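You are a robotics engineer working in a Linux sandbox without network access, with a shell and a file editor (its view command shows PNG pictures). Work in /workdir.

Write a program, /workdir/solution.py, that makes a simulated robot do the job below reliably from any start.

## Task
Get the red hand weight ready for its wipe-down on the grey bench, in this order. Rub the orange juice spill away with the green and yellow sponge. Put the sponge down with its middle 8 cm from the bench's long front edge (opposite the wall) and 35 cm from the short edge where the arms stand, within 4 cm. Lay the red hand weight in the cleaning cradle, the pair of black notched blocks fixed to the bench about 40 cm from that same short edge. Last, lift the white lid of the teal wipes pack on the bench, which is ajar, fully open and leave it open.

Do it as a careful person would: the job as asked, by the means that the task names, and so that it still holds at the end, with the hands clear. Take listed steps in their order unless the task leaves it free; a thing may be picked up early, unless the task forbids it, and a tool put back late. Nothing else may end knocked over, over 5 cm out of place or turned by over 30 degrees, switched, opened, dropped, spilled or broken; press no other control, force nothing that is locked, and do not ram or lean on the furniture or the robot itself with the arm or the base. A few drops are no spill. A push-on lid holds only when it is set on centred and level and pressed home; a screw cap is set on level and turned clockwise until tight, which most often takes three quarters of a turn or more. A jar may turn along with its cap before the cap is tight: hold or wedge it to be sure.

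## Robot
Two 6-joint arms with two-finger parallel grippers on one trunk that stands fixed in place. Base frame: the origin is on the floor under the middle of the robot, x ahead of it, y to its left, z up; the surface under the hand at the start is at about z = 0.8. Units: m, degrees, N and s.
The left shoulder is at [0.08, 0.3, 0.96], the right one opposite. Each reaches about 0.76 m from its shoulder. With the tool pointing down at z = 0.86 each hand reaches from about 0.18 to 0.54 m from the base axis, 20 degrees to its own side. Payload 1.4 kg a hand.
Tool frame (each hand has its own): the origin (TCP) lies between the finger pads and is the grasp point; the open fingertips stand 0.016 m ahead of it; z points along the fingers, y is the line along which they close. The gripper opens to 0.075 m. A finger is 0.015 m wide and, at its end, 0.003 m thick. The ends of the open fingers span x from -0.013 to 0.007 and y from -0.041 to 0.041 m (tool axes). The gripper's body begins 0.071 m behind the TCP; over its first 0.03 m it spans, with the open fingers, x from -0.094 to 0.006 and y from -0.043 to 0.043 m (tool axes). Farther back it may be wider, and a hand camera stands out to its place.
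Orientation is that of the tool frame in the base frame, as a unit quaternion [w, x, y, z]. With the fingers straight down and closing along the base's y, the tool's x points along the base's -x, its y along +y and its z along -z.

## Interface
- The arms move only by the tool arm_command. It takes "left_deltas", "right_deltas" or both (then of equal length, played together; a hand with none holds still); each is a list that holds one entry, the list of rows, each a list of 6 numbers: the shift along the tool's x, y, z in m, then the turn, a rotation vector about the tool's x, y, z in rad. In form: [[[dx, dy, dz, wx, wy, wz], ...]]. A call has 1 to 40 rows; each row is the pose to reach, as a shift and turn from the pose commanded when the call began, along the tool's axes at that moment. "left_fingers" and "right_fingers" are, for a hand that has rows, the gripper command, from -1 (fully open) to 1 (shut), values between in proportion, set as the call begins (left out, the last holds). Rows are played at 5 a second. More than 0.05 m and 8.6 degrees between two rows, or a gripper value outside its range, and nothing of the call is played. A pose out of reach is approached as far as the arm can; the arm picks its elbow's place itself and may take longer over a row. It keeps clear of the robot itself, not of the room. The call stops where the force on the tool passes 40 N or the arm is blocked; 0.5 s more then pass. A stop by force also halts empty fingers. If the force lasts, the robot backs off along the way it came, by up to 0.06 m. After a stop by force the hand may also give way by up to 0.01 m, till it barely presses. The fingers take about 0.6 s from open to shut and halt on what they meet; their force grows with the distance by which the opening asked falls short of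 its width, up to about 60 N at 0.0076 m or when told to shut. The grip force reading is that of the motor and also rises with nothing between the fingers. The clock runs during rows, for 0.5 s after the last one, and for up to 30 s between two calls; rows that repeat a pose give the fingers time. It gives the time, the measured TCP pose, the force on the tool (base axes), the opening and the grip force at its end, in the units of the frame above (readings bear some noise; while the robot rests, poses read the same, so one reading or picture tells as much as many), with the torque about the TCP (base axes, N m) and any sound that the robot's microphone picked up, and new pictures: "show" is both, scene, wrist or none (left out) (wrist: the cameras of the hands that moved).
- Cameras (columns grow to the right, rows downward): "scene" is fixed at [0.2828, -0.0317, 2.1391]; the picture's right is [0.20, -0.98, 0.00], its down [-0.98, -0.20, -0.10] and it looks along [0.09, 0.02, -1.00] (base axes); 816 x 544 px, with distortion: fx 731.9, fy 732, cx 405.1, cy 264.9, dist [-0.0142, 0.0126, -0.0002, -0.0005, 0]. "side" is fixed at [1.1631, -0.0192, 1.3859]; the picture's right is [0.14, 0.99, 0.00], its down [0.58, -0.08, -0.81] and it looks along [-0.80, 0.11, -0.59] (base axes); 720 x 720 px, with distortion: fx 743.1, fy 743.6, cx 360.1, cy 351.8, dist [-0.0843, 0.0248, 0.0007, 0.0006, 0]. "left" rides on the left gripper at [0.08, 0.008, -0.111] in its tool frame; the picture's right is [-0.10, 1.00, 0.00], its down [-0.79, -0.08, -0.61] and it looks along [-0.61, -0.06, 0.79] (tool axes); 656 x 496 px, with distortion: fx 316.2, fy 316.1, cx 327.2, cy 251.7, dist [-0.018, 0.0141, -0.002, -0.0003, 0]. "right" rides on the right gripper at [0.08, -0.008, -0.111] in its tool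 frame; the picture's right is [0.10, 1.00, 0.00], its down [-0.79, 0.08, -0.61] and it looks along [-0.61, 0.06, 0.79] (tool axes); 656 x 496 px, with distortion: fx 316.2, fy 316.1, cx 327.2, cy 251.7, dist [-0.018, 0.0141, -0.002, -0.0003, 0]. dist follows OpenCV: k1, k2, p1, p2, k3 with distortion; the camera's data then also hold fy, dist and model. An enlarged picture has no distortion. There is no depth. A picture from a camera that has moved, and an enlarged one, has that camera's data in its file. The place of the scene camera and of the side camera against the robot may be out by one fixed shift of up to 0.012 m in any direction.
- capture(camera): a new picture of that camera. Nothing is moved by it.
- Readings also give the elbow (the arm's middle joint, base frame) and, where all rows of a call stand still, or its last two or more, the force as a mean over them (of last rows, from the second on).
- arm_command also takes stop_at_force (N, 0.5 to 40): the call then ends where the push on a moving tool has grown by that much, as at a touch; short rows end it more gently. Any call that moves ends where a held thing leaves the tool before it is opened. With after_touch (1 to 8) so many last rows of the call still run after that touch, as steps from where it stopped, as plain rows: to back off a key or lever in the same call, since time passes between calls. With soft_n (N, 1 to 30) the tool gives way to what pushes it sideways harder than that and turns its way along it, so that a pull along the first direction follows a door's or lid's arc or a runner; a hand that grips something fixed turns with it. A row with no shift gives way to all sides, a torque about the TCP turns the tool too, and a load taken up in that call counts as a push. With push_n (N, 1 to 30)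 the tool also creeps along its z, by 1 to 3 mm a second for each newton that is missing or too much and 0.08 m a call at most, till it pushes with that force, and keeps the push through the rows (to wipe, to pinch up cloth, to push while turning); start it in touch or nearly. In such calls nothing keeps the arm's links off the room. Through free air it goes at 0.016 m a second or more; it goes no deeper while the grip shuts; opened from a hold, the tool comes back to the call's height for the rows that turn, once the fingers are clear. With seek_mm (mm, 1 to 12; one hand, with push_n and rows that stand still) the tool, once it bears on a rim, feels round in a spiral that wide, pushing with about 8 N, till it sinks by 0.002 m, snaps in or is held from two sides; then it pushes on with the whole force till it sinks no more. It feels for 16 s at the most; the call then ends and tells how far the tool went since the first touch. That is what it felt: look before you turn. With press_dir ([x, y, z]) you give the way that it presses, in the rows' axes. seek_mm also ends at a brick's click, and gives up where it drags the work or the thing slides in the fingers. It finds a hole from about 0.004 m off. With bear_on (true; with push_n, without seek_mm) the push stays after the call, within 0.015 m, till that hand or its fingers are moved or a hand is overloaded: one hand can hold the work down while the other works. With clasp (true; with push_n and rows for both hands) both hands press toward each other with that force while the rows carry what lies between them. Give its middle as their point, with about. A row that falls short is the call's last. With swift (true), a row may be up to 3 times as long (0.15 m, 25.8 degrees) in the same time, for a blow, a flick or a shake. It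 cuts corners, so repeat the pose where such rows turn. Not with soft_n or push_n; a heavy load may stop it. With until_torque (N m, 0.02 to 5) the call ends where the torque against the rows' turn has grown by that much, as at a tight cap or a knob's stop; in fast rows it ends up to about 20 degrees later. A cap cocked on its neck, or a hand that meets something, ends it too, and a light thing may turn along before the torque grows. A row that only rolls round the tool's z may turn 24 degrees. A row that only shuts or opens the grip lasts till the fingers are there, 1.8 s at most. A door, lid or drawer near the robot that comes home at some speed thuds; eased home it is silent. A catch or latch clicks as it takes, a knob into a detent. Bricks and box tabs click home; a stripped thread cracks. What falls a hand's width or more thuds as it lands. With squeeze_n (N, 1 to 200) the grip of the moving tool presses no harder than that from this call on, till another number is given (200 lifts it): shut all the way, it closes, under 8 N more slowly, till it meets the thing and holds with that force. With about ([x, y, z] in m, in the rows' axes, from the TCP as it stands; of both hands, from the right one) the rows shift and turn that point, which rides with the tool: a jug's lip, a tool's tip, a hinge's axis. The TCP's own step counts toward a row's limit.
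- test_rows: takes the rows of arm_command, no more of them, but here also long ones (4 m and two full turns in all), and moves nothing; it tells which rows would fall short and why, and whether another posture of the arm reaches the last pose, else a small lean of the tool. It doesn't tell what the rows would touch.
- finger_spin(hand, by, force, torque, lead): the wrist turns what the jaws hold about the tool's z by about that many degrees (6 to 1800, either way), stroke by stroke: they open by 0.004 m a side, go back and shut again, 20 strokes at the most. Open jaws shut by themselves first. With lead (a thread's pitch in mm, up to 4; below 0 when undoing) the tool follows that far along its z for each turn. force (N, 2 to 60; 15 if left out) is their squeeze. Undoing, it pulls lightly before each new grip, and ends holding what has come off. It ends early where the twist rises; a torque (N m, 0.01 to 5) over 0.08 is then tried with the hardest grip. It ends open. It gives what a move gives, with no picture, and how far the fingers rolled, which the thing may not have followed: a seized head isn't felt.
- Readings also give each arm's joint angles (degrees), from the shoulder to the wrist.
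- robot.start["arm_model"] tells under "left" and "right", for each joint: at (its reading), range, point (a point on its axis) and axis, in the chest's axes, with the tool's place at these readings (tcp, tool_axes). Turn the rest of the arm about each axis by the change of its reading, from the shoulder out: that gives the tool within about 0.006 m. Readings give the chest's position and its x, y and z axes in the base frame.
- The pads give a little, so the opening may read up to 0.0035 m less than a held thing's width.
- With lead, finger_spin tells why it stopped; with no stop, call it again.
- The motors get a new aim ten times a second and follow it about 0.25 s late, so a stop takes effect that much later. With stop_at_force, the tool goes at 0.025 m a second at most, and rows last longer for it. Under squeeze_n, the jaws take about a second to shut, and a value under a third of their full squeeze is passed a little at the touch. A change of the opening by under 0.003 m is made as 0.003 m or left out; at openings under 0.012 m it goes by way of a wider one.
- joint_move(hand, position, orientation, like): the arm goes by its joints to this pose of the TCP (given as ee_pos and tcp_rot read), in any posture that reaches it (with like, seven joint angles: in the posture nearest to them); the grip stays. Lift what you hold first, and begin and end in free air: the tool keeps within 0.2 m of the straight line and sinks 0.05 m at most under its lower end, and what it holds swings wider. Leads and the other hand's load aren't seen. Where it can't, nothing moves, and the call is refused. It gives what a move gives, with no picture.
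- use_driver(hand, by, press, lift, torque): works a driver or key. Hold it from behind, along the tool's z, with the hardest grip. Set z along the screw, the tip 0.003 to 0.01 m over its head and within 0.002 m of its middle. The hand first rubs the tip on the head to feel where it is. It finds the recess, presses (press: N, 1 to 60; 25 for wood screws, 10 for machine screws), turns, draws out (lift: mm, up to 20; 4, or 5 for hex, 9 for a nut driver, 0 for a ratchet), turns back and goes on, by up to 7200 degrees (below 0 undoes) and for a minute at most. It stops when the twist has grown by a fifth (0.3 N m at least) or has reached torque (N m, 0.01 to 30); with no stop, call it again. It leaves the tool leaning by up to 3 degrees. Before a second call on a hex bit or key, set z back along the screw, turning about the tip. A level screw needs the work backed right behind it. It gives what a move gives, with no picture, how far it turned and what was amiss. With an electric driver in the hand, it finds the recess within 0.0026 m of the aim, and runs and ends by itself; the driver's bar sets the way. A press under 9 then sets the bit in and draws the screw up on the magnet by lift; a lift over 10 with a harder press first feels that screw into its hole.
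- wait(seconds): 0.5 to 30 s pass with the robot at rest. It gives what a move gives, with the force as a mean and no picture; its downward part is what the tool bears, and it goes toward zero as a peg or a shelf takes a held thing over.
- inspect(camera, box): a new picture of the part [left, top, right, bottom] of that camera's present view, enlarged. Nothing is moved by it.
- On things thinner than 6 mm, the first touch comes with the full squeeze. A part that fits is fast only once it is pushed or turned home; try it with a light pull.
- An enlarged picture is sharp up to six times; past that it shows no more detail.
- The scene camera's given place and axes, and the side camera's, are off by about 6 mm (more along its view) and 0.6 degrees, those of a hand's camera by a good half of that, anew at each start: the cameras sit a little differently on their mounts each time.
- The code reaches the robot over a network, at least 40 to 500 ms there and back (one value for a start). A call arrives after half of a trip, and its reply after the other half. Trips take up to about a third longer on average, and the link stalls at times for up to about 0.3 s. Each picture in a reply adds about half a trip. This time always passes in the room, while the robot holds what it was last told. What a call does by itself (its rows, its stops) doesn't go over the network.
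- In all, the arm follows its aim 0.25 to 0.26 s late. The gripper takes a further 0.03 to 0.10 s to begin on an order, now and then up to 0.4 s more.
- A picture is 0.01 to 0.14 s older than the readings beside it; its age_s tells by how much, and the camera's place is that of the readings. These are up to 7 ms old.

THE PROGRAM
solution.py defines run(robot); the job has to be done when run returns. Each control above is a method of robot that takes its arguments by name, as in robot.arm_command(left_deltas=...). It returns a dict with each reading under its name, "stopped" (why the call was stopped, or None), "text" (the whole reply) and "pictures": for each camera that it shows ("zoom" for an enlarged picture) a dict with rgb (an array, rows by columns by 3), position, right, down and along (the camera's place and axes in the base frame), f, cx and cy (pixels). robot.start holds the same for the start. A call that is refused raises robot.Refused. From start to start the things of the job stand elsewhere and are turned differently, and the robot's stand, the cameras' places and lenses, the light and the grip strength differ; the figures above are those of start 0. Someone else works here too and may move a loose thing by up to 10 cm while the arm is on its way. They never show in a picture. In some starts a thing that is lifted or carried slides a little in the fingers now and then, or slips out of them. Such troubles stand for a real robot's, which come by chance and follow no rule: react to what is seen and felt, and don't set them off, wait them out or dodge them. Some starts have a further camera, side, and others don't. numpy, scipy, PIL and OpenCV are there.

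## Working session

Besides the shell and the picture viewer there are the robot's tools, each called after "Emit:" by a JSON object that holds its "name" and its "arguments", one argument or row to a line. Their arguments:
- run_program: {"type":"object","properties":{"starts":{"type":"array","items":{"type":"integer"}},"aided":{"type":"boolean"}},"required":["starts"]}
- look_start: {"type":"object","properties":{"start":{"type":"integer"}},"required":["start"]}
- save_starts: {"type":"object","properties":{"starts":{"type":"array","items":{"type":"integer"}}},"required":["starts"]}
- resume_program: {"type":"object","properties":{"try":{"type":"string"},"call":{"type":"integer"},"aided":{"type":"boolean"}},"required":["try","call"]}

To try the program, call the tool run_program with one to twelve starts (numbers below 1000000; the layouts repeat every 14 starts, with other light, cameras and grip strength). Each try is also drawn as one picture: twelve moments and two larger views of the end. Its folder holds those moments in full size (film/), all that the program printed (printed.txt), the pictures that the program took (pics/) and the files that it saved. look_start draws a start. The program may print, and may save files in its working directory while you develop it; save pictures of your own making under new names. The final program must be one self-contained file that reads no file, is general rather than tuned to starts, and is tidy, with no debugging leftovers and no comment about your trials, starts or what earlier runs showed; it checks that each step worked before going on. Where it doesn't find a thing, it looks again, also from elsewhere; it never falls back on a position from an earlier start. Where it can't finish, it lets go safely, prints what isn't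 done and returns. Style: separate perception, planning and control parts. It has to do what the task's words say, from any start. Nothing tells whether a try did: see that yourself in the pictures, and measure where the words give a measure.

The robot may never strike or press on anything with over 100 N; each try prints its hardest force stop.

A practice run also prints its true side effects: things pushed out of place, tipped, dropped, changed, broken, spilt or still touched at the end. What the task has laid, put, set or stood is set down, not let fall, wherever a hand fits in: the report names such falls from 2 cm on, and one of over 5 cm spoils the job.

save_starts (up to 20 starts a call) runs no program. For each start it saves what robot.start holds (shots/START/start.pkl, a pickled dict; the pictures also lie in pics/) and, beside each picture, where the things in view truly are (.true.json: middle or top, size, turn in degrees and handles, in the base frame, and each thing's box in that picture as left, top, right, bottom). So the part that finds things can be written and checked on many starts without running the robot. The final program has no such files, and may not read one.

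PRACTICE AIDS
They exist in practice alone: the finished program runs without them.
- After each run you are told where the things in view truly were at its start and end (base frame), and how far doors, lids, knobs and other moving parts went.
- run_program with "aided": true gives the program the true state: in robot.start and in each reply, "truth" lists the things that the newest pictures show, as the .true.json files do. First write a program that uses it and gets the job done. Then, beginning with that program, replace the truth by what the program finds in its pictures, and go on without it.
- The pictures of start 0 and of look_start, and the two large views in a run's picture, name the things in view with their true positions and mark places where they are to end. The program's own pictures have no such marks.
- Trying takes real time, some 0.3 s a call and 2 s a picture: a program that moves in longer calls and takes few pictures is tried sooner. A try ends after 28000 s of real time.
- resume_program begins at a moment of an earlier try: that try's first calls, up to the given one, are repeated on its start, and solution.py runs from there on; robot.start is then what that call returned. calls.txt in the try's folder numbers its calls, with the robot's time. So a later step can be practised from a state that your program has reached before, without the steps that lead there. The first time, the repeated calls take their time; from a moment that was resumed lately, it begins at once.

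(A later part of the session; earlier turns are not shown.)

Emit:
{"name": "run_program", "arguments": {
  "starts": [420,421,422,423,424,425,426,427,428,429,430,431]
}}

```text
start 420: the program ran to its end; ended at 150 s after 72 calls; force stops 0; side effects: none; picture: runs/045_start420/film.png
truly, at the start (base frame, m): sponge middle [0.564, 0.278, 0.816]; hand weight middle [0.441, 0.162, 0.826], turned -100.0 degrees; right cleaning cradle top [0.68, -0.06, 0.804], turned 90.0 degrees; bench wipes pack lid middle [0.437, -0.045, 0.873], turned to 30.0 degrees (shut 0.0, open 150.0); dial middle [0.48, -0.33, 0.848], turned to 0.0 degrees (shut 0.0, open 355.0); kitchen timer middle [0.48, -0.33, 0.817], turned -180.0 degrees; paper cup middle [0.36, -0.33, 0.856], turned 90.0 degrees; kitchen scale tare button middle [0.745, -0.214, 0.819], slid to -0.0 (shut 0.0, open 0.002); wipes pack middle [0.43, -0.045, 0.823], turned 180.0 degrees; kitchen scale middle [0.8, -0.3, 0.809], turned 180.0 degrees; right bench drawer middle [0.577, 0.17, 0.66], slid to 0.0 (shut 0.0, open 0.36)
truly, at the end (base frame, m): sponge middle [0.63, 0.248, 0.816]; cleaning bench top top [0.98, -0.04, 0.8], turned 90.0 degrees; hand weight middle [0.68, -0.061, 0.832], turned 0.0 degrees; right cleaning cradle top [0.68, -0.06, 0.804], turned 90.0 degrees; bench wipes pack lid middle [0.505, -0.044, 0.865], turned to 150.0 degrees (shut 0.0, open 150.0); paper cup middle [0.36, -0.33, 0.856], turned 90.0 degrees; dial middle [0.48, -0.33, 0.848], turned to 0.0 degrees (shut 0.0, open 355.0); kitchen timer middle [0.48, -0.33, 0.817], turned -180.0 degrees; wet wipe middle [0.433, -0.045, 0.834], its own corners [[0.45, 0.035, 0.833], [0.414, 0.034,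 0.834], [0.416, -0.126, 0.834], [0.452, -0.125, 0.833]], 40% lying open; wipes pack middle [0.432, -0.045, 0.823], turned -179.0 degrees
truly, parts that move: bench wipes pack lid turns from 0 (shut) to 150 (open) degrees: 30 at the start, 30 to 150 on the way, 150 at the end; dial turns from 0 (shut) to 355 (open) degrees: 0 at the start, 0 to 0 on the way, 0 at the end; kitchen scale tare button slides from 0 (shut) to 2 (open) mm: -0 at the start, -0 to -0 on the way, -0 at the end; right bench drawer slides from 0 (shut) to 360 (open) mm: 0 at the start, 0 to 0 on the way, 0 at the end
All done.

start 421: the program ran to its end; ended at 156 s after 77 calls; force stops 0; side effects: none; picture: runs/045_start421/film.png
truly, at the start (base frame, m): sponge middle [0.555, 0.287, 0.816]; cleaning bench top top [0.98, -0.04, 0.8], turned 90.0 degrees; hand weight middle [0.352, 0.177, 0.826], turned 151.0 degrees; right cleaning cradle top [0.68, -0.06, 0.804], turned 90.0 degrees; bench wipes pack lid middle [0.437, -0.045, 0.873], turned to 30.0 degrees (shut 0.0, open 150.0); dial middle [0.48, -0.33, 0.848], turned to 0.3 degrees (shut 0.0, open 355.0); kitchen timer middle [0.48, -0.33, 0.817], turned -180.0 degrees; paper cup middle [0.36, -0.33, 0.856], turned 90.0 degrees; wet wipe middle [0.43, -0.045, 0.834], its own corners [[0.448, 0.035, 0.833], [0.412, 0.035, 0.834], [0.412, -0.125, 0.834], [0.448, -0.125, 0.833]], 39% lying open; kitchen scale tare button middle [0.745, -0.214, 0.819], slid to -0.0 (shut 0.0, open 0.002); wipes pack middle [0.43, -0.045, 0.823], turned 180.0 degrees; kitchen scale middle [0.8, -0.3, 0.809], turned 180.0 degrees
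truly, at the end (base frame, m): sponge middle [0.63, 0.257, 0.816]; cleaning bench top top [0.98, -0.04, 0.8], turned 90.0 degrees; hand weight middle [0.678, -0.058, 0.833], turned 179.0 degrees; right cleaning cradle top [0.68, -0.06, 0.804], turned 90.0 degrees; bench wipes pack lid middle [0.505, -0.045, 0.865], turned to 150.0 degrees (shut 0.0, open 150.0); paper cup middle [0.36, -0.33, 0.856], turned 90.0 degrees; dial middle [0.48, -0.33, 0.848], turned to 0.3 degrees (shut 0.0, open 355.0); kitchen timer middle [0.48, -0.33, 0.817], turned -180.0 degrees; wet wipe middle [0.433, -0.045, 0.834], its own corners [[0.451, 0.035, 0.833], [0.415, 0.035, 0.834], [0.414, -0.125, 0.834], [0.45, -0.125, 0.833]], 41% lying open; wipes pack middle [0.433, -0.045, 0.823], turned 180.0 degrees
truly, parts that move: bench wipes pack lid turns from 0 (shut) to 150 (open) degrees: 30 at the start, 30 to 150 on the way, 150 at the end; dial turns from 0 (shut) to 355 (open) degrees: 0.3 at the start, 0.3 to 0.3 on the way, 0.3 at the end; kitchen scale tare button slides from 0 (shut) to 2 (open) mm: -0 at the start, -0 to -0 on the way, -0 at the end; right bench drawer slides from 0 (shut) to 360 (open) mm: 0 at the start, 0 to 0 on the way, 0 at the end; middle bench drawer slides from 0 (shut) to 360 (open) mm: 0 at the start, 0 to 0 on the way, 0 at the end
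All done.

start 422: the program ran to its end; ended at 237 s after 94 calls; force stops 0; side effects: none; picture: runs/045_start422/film.png
truly, at the start (base frame, m): sponge middle [0.639, 0.237, 0.816]; cleaning bench top top [1.03, -0.09, 0.8], turned 90.0 degrees; hand weight middle [0.447, 0.115, 0.826], turned 2.0 degrees; right cleaning cradle top [0.73, -0.11, 0.804], turned 90.0 degrees; bench wipes pack lid middle [0.487, -0.095, 0.873], turned to 30.0 degrees (shut 0.0, open 150.0); paper cup middle [0.41, -0.38, 0.856], turned 90.0 degrees; dial middle [0.53, -0.38, 0.848], turned to 0.0 degrees (shut 0.0, open 355.0); kitchen timer middle [0.53, -0.38, 0.817], turned -180.0 degrees; wet wipe middle [0.48, -0.095, 0.834], its own corners [[0.498, -0.015, 0.833], [0.462, -0.015, 0.834], [0.462, -0.175, 0.834], [0.498, -0.175, 0.833]], 39% lying open; wipes pack middle [0.48, -0.095, 0.823], turned 180.0 degrees; right bench drawer middle [0.627, 0.12, 0.66], slid to 0.0 (shut 0.0, open 0.36)
truly, at the end (base frame, m): sponge middle [0.699, 0.211, 0.816]; cleaning bench top top [1.03, -0.09, 0.8], turned 90.0 degrees; hand weight middle [0.727, -0.11, 0.833], turned -1.0 degrees; right cleaning cradle top [0.73, -0.11, 0.804], turned 90.0 degrees; bench wipes pack lid middle [0.555, -0.095, 0.865], turned to 150.0 degrees (shut 0.0, open 150.0); paper cup middle [0.41, -0.38, 0.856], turned 90.0 degrees; dial middle [0.53, -0.38, 0.848], turned to 0.0 degrees (shut 0.0, open 355.0); kitchen timer middle [0.53, -0.38, 0.817], turned -180.0 degrees; wet wipe middle [0.483, -0.095, 0.834], its own corners [[0.501, -0.015, 0.833], [0.465, -0.015, 0.834], [0.465, -0.175, 0.834], [0.501, -0.175, 0.833]], 40% lying open; wipes pack middle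 [0.483, -0.095, 0.823], turned 180.0 degrees
truly, parts that move: bench wipes pack lid turns from 0 (shut) to 150 (open) degrees: 30 at the start, 30 to 150 on the way, 150 at the end; dial turns from 0 (shut) to 355 (open) degrees: 0 at the start, 0 to 0 on the way, 0 at the end; right bench drawer slides from 0 (shut) to 360 (open) mm: 0 at the start, 0 to 0 on the way, 0 at the end; middle bench drawer slides from 0 (shut) to 360 (open) mm: 0 at the start, 0 to 0 on the way, 0 at the end; kitchen scale tare button slides from 0 (shut) to 2 (open) mm: -0 at the start, -0 to -0 on the way, -0 at the end
All done.

start 423: the program ran to its end; ended at 170 s after 69 calls; force stops 0; side effects: none; picture: runs/045_start423/film.png
truly, at the start (base frame, m): sponge middle [0.618, 0.23, 0.816]; hand weight middle [0.376, 0.136, 0.826], turned -28.0 degrees; right cleaning cradle top [0.68, -0.11, 0.804], turned 90.0 degrees; bench wipes pack lid middle [0.437, -0.095, 0.873], turned to 30.0 degrees (shut 0.0, open 150.0); dial middle [0.48, -0.38, 0.848], turned to 0.0 degrees (shut 0.0, open 355.0); kitchen timer middle [0.48, -0.38, 0.817], turned -180.0 degrees; paper cup middle [0.36, -0.38, 0.856], turned 90.0 degrees; wet wipe middle [0.43, -0.095, 0.834], its own corners [[0.448, -0.015, 0.833], [0.412, -0.015, 0.834], [0.412, -0.175, 0.834], [0.448, -0.175, 0.833]], 39% lying open; wipes pack middle [0.43, -0.095, 0.823], turned 180.0 degrees; kitchen scale tare button middle [0.745, -0.264, 0.819], slid to -0.0 (shut 0.0, open 0.002); kitchen scale middle [0.8, -0.35, 0.809], turned 180.0 degrees; right bench drawer middle [0.577, 0.12, 0.66], slid to 0.0 (shut 0.0, open 0.36)
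truly, at the end (base frame, m): sponge middle [0.63, 0.21, 0.816]; hand weight middle [0.679, -0.116, 0.832], turned -1.0 degrees; right cleaning cradle top [0.68, -0.11, 0.804], turned 90.0 degrees; bench wipes pack lid middle [0.504, -0.095, 0.865], turned to 150.0 degrees (shut 0.0, open 150.0); paper cup middle [0.36, -0.38, 0.856], turned 90.0 degrees; dial middle [0.48, -0.38, 0.848], turned to 0.0 degrees (shut 0.0, open 355.0); kitchen timer middle [0.48, -0.38, 0.817], turned -180.0 degrees; wet wipe middle [0.432, -0.095, 0.834], its own corners [[0.45, -0.015, 0.833], [0.414, -0.015, 0.834], [0.413, -0.175, 0.834], [0.449, -0.175, 0.833]], 39% lying open; wipes pack middle [0.432, -0.095, 0.823], turned 180.0 degrees
truly, parts that move: bench wipes pack lid turns from 0 (shut) to 150 (open) degrees: 30 at the start, 30 to 150 on the way, 150 at the end; dial turns from 0 (shut) to 355 (open) degrees: 0 at the start, 0 to 0 on the way, 0 at the end; kitchen scale tare button slides from 0 (shut) to 2 (open) mm: -0 at the start, -0 to -0 on the way, -0 at the end; right bench drawer slides from 0 (shut) to 360 (open) mm: 0 at the start, 0 to 0 on the way, 0 at the end
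All done.

start 424: the program ran to its end; ended at 191 s after 90 calls; force stops 0; side effects: none; picture: runs/045_start424/film.png
truly, at the start (base frame, m): sponge middle [0.647, 0.221, 0.816]; hand weight middle [0.416, 0.17, 0.826], turned -59.0 degrees; right cleaning cradle top [0.68, -0.11, 0.804], turned 90.0 degrees; bench wipes pack lid middle [0.437, -0.095, 0.873], turned to 30.0 degrees (shut 0.0, open 150.0); dial middle [0.48, -0.38, 0.848], turned to 0.0 degrees (shut 0.0, open 355.0); kitchen timer middle [0.48, -0.38, 0.817], turned -180.0 degrees; paper cup middle [0.36, -0.38, 0.856], turned 90.0 degrees; wet wipe middle [0.43, -0.095, 0.834], its own corners [[0.448, -0.015, 0.833], [0.412, -0.015, 0.834], [0.412, -0.175, 0.834], [0.448, -0.175, 0.833]], 39% lying open; wipes pack middle [0.43, -0.095, 0.823], turned 180.0 degrees; kitchen scale tare button middle [0.745, -0.264, 0.819], slid to -0.0 (shut 0.0, open 0.002); kitchen scale middle [0.8, -0.35, 0.809], turned 180.0 degrees; right bench drawer middle [0.577, 0.12, 0.66], slid to 0.0 (shut 0.0, open 0.36)
truly, at the end (base frame, m): sponge middle [0.628, 0.212, 0.816]; hand weight middle [0.676, -0.105, 0.833], turned 180.0 degrees; right cleaning cradle top [0.68, -0.11, 0.804], turned 90.0 degrees; bench wipes pack lid middle [0.504, -0.095, 0.865], turned to 150.0 degrees (shut 0.0, open 150.0); paper cup middle [0.36, -0.38, 0.856], turned 90.0 degrees; dial middle [0.48, -0.38, 0.848], turned to 0.0 degrees (shut 0.0, open 355.0); kitchen timer middle [0.48, -0.38, 0.817], turned -180.0 degrees; wet wipe middle [0.432, -0.095, 0.834], its own corners [[0.45, -0.015, 0.833], [0.414, -0.015, 0.834], [0.414, -0.175, 0.834], [0.45, -0.175, 0.833]], 39%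 lying open; wipes pack middle [0.432, -0.095, 0.823], turned 180.0 degrees
truly, parts that move: bench wipes pack lid turns from 0 (shut) to 150 (open) degrees: 30 at the start, 30 to 150 on the way, 150 at the end; dial turns from 0 (shut) to 355 (open) degrees: 0 at the start, 0 to 0 on the way, 0 at the end; kitchen scale tare button slides from 0 (shut) to 2 (open) mm: -0 at the start, -0 to -0 on the way, -0 at the end; right bench drawer slides from 0 (shut) to 360 (open) mm: 0 at the start, 0 to 0 on the way, 0 at the end; middle bench drawer slides from 0 (shut) to 360 (open) mm: 0 at the start, 0 to 0 on the way, 0 at the end
All done.

start 425: the program ran to its end; ended at 185 s after 84 calls; force stops 0; side effects: none; picture: runs/045_start425/film.png
truly, at the start (base frame, m): sponge middle [0.603, 0.294, 0.816]; cleaning bench top top [1.03, -0.04, 0.8], turned 90.0 degrees; hand weight middle [0.416, 0.213, 0.826], turned -108.0 degrees; right cleaning cradle top [0.73, -0.06, 0.804], turned 90.0 degrees; bench wipes pack lid middle [0.487, -0.045, 0.873], turned to 30.0 degrees (shut 0.0, open 150.0); paper cup middle [0.41, -0.33, 0.856], turned 90.0 degrees; dial middle [0.53, -0.33, 0.848], turned to 0.0 degrees (shut 0.0, open 355.0); kitchen timer middle [0.53, -0.33, 0.817], turned -180.0 degrees; wet wipe middle [0.48, -0.045, 0.834], its own corners [[0.498, 0.035, 0.833], [0.462, 0.035, 0.834], [0.462, -0.125, 0.834], [0.498, -0.125, 0.833]], 39% lying open; wipes pack middle [0.48, -0.045, 0.823], turned 180.0 degrees; right bench drawer middle [0.627, 0.17, 0.66], slid to 0.0 (shut 0.0, open 0.36)
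truly, at the end (base frame, m): sponge middle [0.691, 0.253, 0.816]; cleaning bench top top [1.03, -0.04, 0.8], turned 90.0 degrees; hand weight middle [0.731, -0.058, 0.832], turned 179.0 degrees; right cleaning cradle top [0.73, -0.06, 0.804], turned 90.0 degrees; bench wipes pack lid middle [0.556, -0.044, 0.865], turned to 150.0 degrees (shut 0.0, open 150.0); paper cup middle [0.41, -0.33, 0.856], turned 90.0 degrees; dial middle [0.53, -0.33, 0.848], turned to 0.0 degrees (shut 0.0, open 355.0); kitchen timer middle [0.53, -0.33, 0.817], turned -180.0 degrees; wet wipe middle [0.484, -0.045, 0.834], its own corners [[0.501, 0.035, 0.833], [0.465, 0.035, 0.834], [0.466, -0.125, 0.834], [0.502, -0.125, 0.833]], 39% lying open; wipes pack middle [0.484, -0.045, 0.823], turned -180.0 degrees
truly, parts that move: bench wipes pack lid turns from 0 (shut) to 150 (open) degrees: 30 at the start, 30 to 150 on the way, 150 at the end; dial turns from 0 (shut) to 355 (open) degrees: 0 at the start, 0 to 0 on the way, 0 at the end; right bench drawer slides from 0 (shut) to 360 (open) mm: 0 at the start, 0 to 0 on the way, 0 at the end; middle bench drawer slides from 0 (shut) to 360 (open) mm: 0 at the start, 0 to 0 on the way, 0 at the end; kitchen scale tare button slides from 0 (shut) to 2 (open) mm: -0 at the start, -0 to -0 on the way, -0 at the end
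All done.

start 426: the program ran to its end; ended at 230 s after 113 calls; force stops 0; side effects: none; picture: runs/045_start426/film.png
truly, at the start (base frame, m): sponge middle [0.673, 0.244, 0.816]; hand weight middle [0.431, 0.118, 0.826], turned 36.0 degrees; right cleaning cradle top [0.73, -0.11, 0.804], turned 90.0 degrees; bench wipes pack lid middle [0.487, -0.095, 0.873], turned to 30.0 degrees (shut 0.0, open 150.0); paper cup middle [0.41, -0.38, 0.856], turned 90.0 degrees; dial middle [0.53, -0.38, 0.848], turned to 0.0 degrees (shut 0.0, open 355.0); kitchen timer middle [0.53, -0.38, 0.817], turned -180.0 degrees; wet wipe middle [0.48, -0.095, 0.834], its own corners [[0.498, -0.015, 0.833], [0.462, -0.015, 0.834], [0.462, -0.175, 0.834], [0.498, -0.175, 0.833]], 39% lying open; wipes pack middle [0.48, -0.095, 0.823], turned 180.0 degrees; right bench drawer middle [0.627, 0.12, 0.66], slid to 0.0 (shut 0.0, open 0.36)
truly, at the end (base frame, m): sponge middle [0.692, 0.207, 0.816]; hand weight middle [0.727, -0.115, 0.833], turned 0.0 degrees; right cleaning cradle top [0.73, -0.11, 0.804], turned 90.0 degrees; bench wipes pack lid middle [0.559, -0.095, 0.865], turned to 150.0 degrees (shut 0.0, open 150.0); paper cup middle [0.41, -0.38, 0.856], turned 90.0 degrees; dial middle [0.53, -0.38, 0.848], turned to 0.0 degrees (shut 0.0, open 355.0); kitchen timer middle [0.53, -0.38, 0.817], turned -180.0 degrees; wet wipe middle [0.487, -0.095, 0.834], its own corners [[0.504, -0.015, 0.833], [0.468, -0.016, 0.834], [0.469, -0.176, 0.834], [0.505, -0.175, 0.833]], 40% lying open; wipes pack middle [0.487, -0.095, 0.823], turned -180.0 degrees
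truly, parts that move: bench wipes pack lid turns from 0 (shut) to 150 (open) degrees: 30 at the start, 30 to 150 on the way, 150 at the end; dial turns from 0 (shut) to 355 (open) degrees: 0 at the start, 0 to 0 on the way, 0 at the end; right bench drawer slides from 0 (shut) to 360 (open) mm: 0 at the start, 0 to 0 on the way, 0 at the end; middle bench drawer slides from 0 (shut) to 360 (open) mm: 0 at the start, 0 to 0 on the way, 0 at the end; kitchen scale tare button slides from 0 (shut) to 2 (open) mm: -0 at the start, -0 to -0 on the way, -0 at the end
All done.

start 427: the program ran to its end; ended at 234 s after 101 calls; force stops 0; side effects: none; picture: runs/045_start427/film.png
truly, at the start (base frame, m): sponge middle [0.47, 0.136, 0.816]; hand weight middle [0.362, 0.151, 0.826], turned -174.0 degrees; right cleaning cradle top [0.68, -0.11, 0.804], turned 90.0 degrees; bench wipes pack lid middle [0.437, -0.095, 0.873], turned to 30.0 degrees (shut 0.0, open 150.0); dial middle [0.48, -0.38, 0.848], turned to 0.0 degrees (shut 0.0, open 355.0); kitchen timer middle [0.48, -0.38, 0.817], turned -180.0 degrees; paper cup middle [0.36, -0.38, 0.856], turned 90.0 degrees; wet wipe middle [0.43, -0.095, 0.834], its own corners [[0.448, -0.015, 0.833], [0.412, -0.015, 0.834], [0.412, -0.175, 0.834], [0.448, -0.175, 0.833]], 39% lying open; wipes pack middle [0.43, -0.095, 0.823], turned 180.0 degrees; kitchen scale tare button middle [0.745, -0.264, 0.819], slid to -0.0 (shut 0.0, open 0.002); kitchen scale middle [0.8, -0.35, 0.809], turned 180.0 degrees; right bench drawer middle [0.577, 0.12, 0.66], slid to 0.0 (shut 0.0, open 0.36)
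truly, at the end (base frame, m): sponge middle [0.623, 0.21, 0.816]; hand weight middle [0.678, -0.107, 0.833], turned 178.0 degrees; right cleaning cradle top [0.68, -0.11, 0.804], turned 90.0 degrees; bench wipes pack lid middle [0.505, -0.095, 0.865], turned to 149.9 degrees (shut 0.0, open 150.0); paper cup middle [0.36, -0.38, 0.856], turned 90.0 degrees; dial middle [0.48, -0.38, 0.848], turned to 0.0 degrees (shut 0.0, open 355.0); kitchen timer middle [0.48, -0.38, 0.817], turned -180.0 degrees; wet wipe middle [0.432, -0.095, 0.834], its own corners [[0.45, -0.015, 0.833], [0.414, -0.015, 0.834], [0.414, -0.175, 0.834], [0.45, -0.175, 0.833]], 39% lying open; wipes pack middle [0.432, -0.095, 0.823], turned 180.0 degrees
truly, parts that move: bench wipes pack lid turns from 0 (shut) to 150 (open) degrees: 30 at the start, 30 to 150 on the way, 149.9 at the end; dial turns from 0 (shut) to 355 (open) degrees: 0 at the start, 0 to 0 on the way, 0 at the end; kitchen scale tare button slides from 0 (shut) to 2 (open) mm: -0 at the start, -0 to -0 on the way, -0 at the end; right bench drawer slides from 0 (shut) to 360 (open) mm: 0 at the start, 0 to 0 on the way, 0 at the end
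All done.

start 428: the program ran to its end; ended at 212 s after 90 calls; force stops 0; side effects: none; picture: runs/045_start428/film.png
truly, at the start (base frame, m): sponge middle [0.567, 0.156, 0.816]; hand weight middle [0.384, 0.102, 0.826], turned 23.0 degrees; right cleaning cradle top [0.73, -0.16, 0.804], turned 90.0 degrees; bench wipes pack lid middle [0.487, -0.145, 0.873], turned to 30.0 degrees (shut 0.0, open 150.0); paper cup middle [0.41, -0.43, 0.856], turned 90.0 degrees; wet wipe middle [0.48, -0.145, 0.834], its own corners [[0.498, -0.065, 0.833], [0.462, -0.065, 0.834], [0.462, -0.225, 0.834], [0.498, -0.225, 0.833]], 39% lying open; dial middle [0.53, -0.43, 0.848], turned to 0.0 degrees (shut 0.0, open 355.0); wipes pack middle [0.48, -0.145, 0.823], turned 180.0 degrees; kitchen timer middle [0.53, -0.43, 0.817], turned -180.0 degrees; right bench drawer middle [0.627, 0.07, 0.66], slid to 0.0 (shut 0.0, open 0.36); kitchen scale tare button middle [0.795, -0.314, 0.819], slid to -0.0 (shut 0.0, open 0.002)
truly, at the end (base frame, m): sponge middle [0.682, 0.17, 0.816]; hand weight middle [0.73, -0.158, 0.832], turned 180.0 degrees; right cleaning cradle top [0.73, -0.16, 0.804], turned 90.0 degrees; bench wipes pack lid middle [0.556, -0.145, 0.865], turned to 150.0 degrees (shut 0.0, open 150.0); paper cup middle [0.41, -0.43, 0.856], turned 90.0 degrees; wet wipe middle [0.484, -0.145, 0.834], its own corners [[0.502, -0.065, 0.833], [0.466, -0.065, 0.834], [0.466, -0.225, 0.834], [0.502, -0.225, 0.833]], 39% lying open; wipes pack middle [0.484, -0.145, 0.823], turned -180.0 degrees; dial middle [0.53, -0.43, 0.848], turned to 0.0 degrees (shut 0.0, open 355.0); kitchen timer middle [0.53, -0.43, 0.817], turned -180.0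 degrees
truly, parts that move: bench wipes pack lid turns from 0 (shut) to 150 (open) degrees: 30 at the start, 30 to 150 on the way, 150 at the end; dial turns from 0 (shut) to 355 (open) degrees: 0 at the start, 0 to 0 on the way, 0 at the end; right bench drawer slides from 0 (shut) to 360 (open) mm: 0 at the start, 0 to 0 on the way, 0 at the end; kitchen scale tare button slides from 0 (shut) to 2 (open) mm: -0 at the start, -0 to -0 on the way, -0 at the end
Setback: the weight has been moved
All done.

start 429: the program ran to its end; ended at 197 s after 87 calls; force stops 0; side effects: none; picture: runs/045_start429/film.png
truly, at the start (base frame, m): sponge middle [0.386, 0.164, 0.816]; hand weight middle [0.42, 0.05, 0.826], turned 90.0 degrees; right cleaning cradle top [0.68, -0.16, 0.804], turned 90.0 degrees; bench wipes pack lid middle [0.437, -0.145, 0.873], turned to 30.0 degrees (shut 0.0, open 150.0); paper cup middle [0.36, -0.43, 0.856], turned 90.0 degrees; dial middle [0.48, -0.43, 0.848], turned to 0.0 degrees (shut 0.0, open 355.0); wet wipe middle [0.43, -0.145, 0.834], its own corners [[0.448, -0.065, 0.833], [0.412, -0.065, 0.834], [0.412, -0.225, 0.834], [0.448, -0.225, 0.833]], 39% lying open; kitchen timer middle [0.48, -0.43, 0.817], turned -180.0 degrees; wipes pack middle [0.43, -0.145, 0.823], turned 180.0 degrees; kitchen scale tare button middle [0.745, -0.314, 0.819], slid to -0.0 (shut 0.0, open 0.002); right bench drawer middle [0.577, 0.07, 0.66], slid to 0.0 (shut 0.0, open 0.36); kitchen scale middle [0.8, -0.4, 0.809], turned 180.0 degrees
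truly, at the end (base frame, m): sponge middle [0.633, 0.166, 0.816]; hand weight middle [0.683, -0.155, 0.833], turned 180.0 degrees; right cleaning cradle top [0.68, -0.16, 0.804], turned 90.0 degrees; bench wipes pack lid middle [0.505, -0.145, 0.865], turned to 150.0 degrees (shut 0.0, open 150.0); paper cup middle [0.36, -0.43, 0.856], turned 90.0 degrees; wet wipe middle [0.433, -0.145, 0.834], its own corners [[0.451, -0.065, 0.833], [0.415, -0.065, 0.834], [0.414, -0.225, 0.834], [0.45, -0.225, 0.833]], 42% lying open; dial middle [0.48, -0.43, 0.848], turned to 0.0 degrees (shut 0.0, open 355.0); wipes pack middle [0.433, -0.145, 0.823], turned 180.0 degrees; kitchen timer middle [0.48, -0.43, 0.817], turned -180.0 degrees
truly, parts that move: bench wipes pack lid turns from 0 (shut) to 150 (open) degrees: 30 at the start, 30 to 150 on the way, 150 at the end; dial turns from 0 (shut) to 355 (open) degrees: 0 at the start, 0 to 0 on the way, 0 at the end; kitchen scale tare button slides from 0 (shut) to 2 (open) mm: -0 at the start, -0 to -0 on the way, -0 at the end; right bench drawer slides from 0 (shut) to 360 (open) mm: 0 at the start, 0 to 0 on the way, 0 at the end; middle bench drawer slides from 0 (shut) to 360 (open) mm: 0 at the start, 0 to 0 on the way, 0 at the end
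All done.

start 430: the program ran to its end; ended at 302 s after 133 calls; force stops 0; side effects: none; picture: runs/045_start430/film.png
truly, at the start (base frame, m): sponge middle [0.68, 0.262, 0.816]; cleaning bench top top [1.03, -0.04, 0.8], turned 90.0 degrees; hand weight middle [0.476, 0.274, 0.826], turned 13.0 degrees; right cleaning cradle top [0.73, -0.06, 0.804], turned 90.0 degrees; bench wipes pack lid middle [0.487, -0.045, 0.873], turned to 30.0 degrees (shut 0.0, open 150.0); paper cup middle [0.41, -0.33, 0.856], turned 90.0 degrees; dial middle [0.53, -0.33, 0.848], turned to 0.0 degrees (shut 0.0, open 355.0); kitchen timer middle [0.53, -0.33, 0.817], turned -180.0 degrees; wet wipe middle [0.48, -0.045, 0.834], its own corners [[0.498, 0.035, 0.833], [0.462, 0.035, 0.834], [0.462, -0.125, 0.834], [0.498, -0.125, 0.833]], 39% lying open; wipes pack middle [0.48, -0.045, 0.823], turned 180.0 degrees; right bench drawer middle [0.627, 0.17, 0.66], slid to 0.0 (shut 0.0, open 0.36)
truly, at the end (base frame, m): sponge middle [0.689, 0.248, 0.816]; cleaning bench top top [1.03, -0.04, 0.8], turned 90.0 degrees; hand weight middle [0.731, -0.06, 0.832], turned -1.0 degrees; right cleaning cradle top [0.73, -0.06, 0.804], turned 90.0 degrees; bench wipes pack lid middle [0.555, -0.045, 0.865], turned to 150.0 degrees (shut 0.0, open 150.0); paper cup middle [0.41, -0.33, 0.856], turned 90.0 degrees; dial middle [0.53, -0.33, 0.848], turned to 0.0 degrees (shut 0.0, open 355.0); kitchen timer middle [0.53, -0.33, 0.817], turned -180.0 degrees; wet wipe middle [0.482, -0.045, 0.834], its own corners [[0.5, 0.035, 0.833], [0.464, 0.035, 0.834], [0.464, -0.125, 0.834], [0.5, -0.125, 0.833]], 39% lying open; wipes pack middle [0.482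, -0.045, 0.823], turned -180.0 degrees
truly, parts that move: bench wipes pack lid turns from 0 (shut) to 150 (open) degrees: 30 at the start, 30 to 150 on the way, 150 at the end; dial turns from 0 (shut) to 355 (open) degrees: 0 at the start, 0 to 0 on the way, 0 at the end; right bench drawer slides from 0 (shut) to 360 (open) mm: 0 at the start, 0 to 0 on the way, 0 at the end; kitchen scale tare button slides from 0 (shut) to 2 (open) mm: -0 at the start, -0 to -0 on the way, -0 at the end
Setback: stopped in row 7 (right hand): the held thing left the tool; the commanded pose is now the measured one
All done.

start 431: the program ran to its end; ended at 247 s after 99 calls; force stops 0; side effects: none; picture: runs/045_start431/film.png
truly, at the start (base frame, m): sponge middle [0.52, 0.125, 0.816]; cleaning bench top top [1.03, -0.04, 0.8], turned 90.0 degrees; hand weight middle [0.442, 0.274, 0.826], turned -168.0 degrees; right cleaning cradle top [0.73, -0.06, 0.804], turned 90.0 degrees; bench wipes pack lid middle [0.487, -0.045, 0.873], turned to 30.0 degrees (shut 0.0, open 150.0); paper cup middle [0.41, -0.33, 0.856], turned 90.0 degrees; dial middle [0.53, -0.33, 0.848], turned to 0.0 degrees (shut 0.0, open 355.0); kitchen timer middle [0.53, -0.33, 0.817], turned -180.0 degrees; wet wipe middle [0.48, -0.045, 0.834], its own corners [[0.498, 0.035, 0.833], [0.462, 0.035, 0.834], [0.462, -0.125, 0.834], [0.498, -0.125, 0.833]], 39% lying open; wipes pack middle [0.48, -0.045, 0.823], turned 180.0 degrees; right bench drawer middle [0.627, 0.17, 0.66], slid to 0.0 (shut 0.0, open 0.36)
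truly, at the end (base frame, m): sponge middle [0.676, 0.257, 0.816]; cleaning bench top top [1.03, -0.04, 0.8], turned 90.0 degrees; hand weight middle [0.73, -0.069, 0.832], turned -180.0 degrees; right cleaning cradle top [0.73, -0.06, 0.804], turned 90.0 degrees; bench wipes pack lid middle [0.554, -0.045, 0.865], turned to 150.0 degrees (shut 0.0, open 150.0); paper cup middle [0.41, -0.33, 0.856], turned 90.0 degrees; dial middle [0.53, -0.33, 0.848], turned to 0.0 degrees (shut 0.0, open 355.0); kitchen timer middle [0.53, -0.33, 0.817], turned -180.0 degrees; wet wipe middle [0.481, -0.045, 0.834], its own corners [[0.499, 0.035, 0.833], [0.463, 0.035, 0.834], [0.464, -0.125, 0.834], [0.499, -0.125, 0.833]], 39% lying open; wipes pack middle [0.481, -0.045, 0.823], turned -180.0 degrees
truly, parts that move: bench wipes pack lid turns from 0 (shut) to 150 (open) degrees: 30 at the start, 30 to 150 on the way, 150 at the end; dial turns from 0 (shut) to 355 (open) degrees: 0 at the start, 0 to 0 on the way, 0 at the end; right bench drawer slides from 0 (shut) to 360 (open) mm: 0 at the start, 0 to 0 on the way, 0 at the end; kitchen scale tare button slides from 0 (shut) to 2 (open) mm: -0 at the start, -0 to -0 on the way, -0 at the end
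Setback: the sponge is hard to reach
Setback: the weight is hard to reach
All done.
```

```bash
cd /workdir; python3 dev/montage.py /tmp/m.png 045; cat dev/montage.py; ls runs/045_start420 runs/045_start420/film
```

```text
import sys,glob,cv2,numpy as np,os
runs=sorted(sum([glob.glob(f'/workdir/runs/{a}_start*') for a in sys.argv[2:]],[]))
tiles=[]
for r in runs:
    f=sorted(glob.glob(r+'/film/*.png'))[-1]; im=cv2.imread(f); h,w=im.shape[:2]
    c=im[int(.08*h):int(.85*h),int(.25*w):int(.85*w)]; c=cv2.resize(c,(320,274),interpolation=cv2.INTER_AREA)
    cv2.putText(c,os.path.basename(r),(3,14),0,.45,(0,255,255),1); tiles.append(c)
while len(tiles)%4: tiles.append(np.zeros_like(tiles[0]))
cv2.imwrite(sys.argv[1],np.vstack([np.hstack(tiles[i:i+4]) for i in range(0,len(tiles),4)]))
runs/045_start420:
calls.txt
film
film.png
pics
printed.txt
solution.py

runs/045_start420/film:
00_0s.png
01_14s.png
02_19s.png
03_29s.png
04_53s.png
05_66s.png
06_83s.png
07_89s.png
08_112s.png
09_128s.png
10_140s.png
11_150s.png
```

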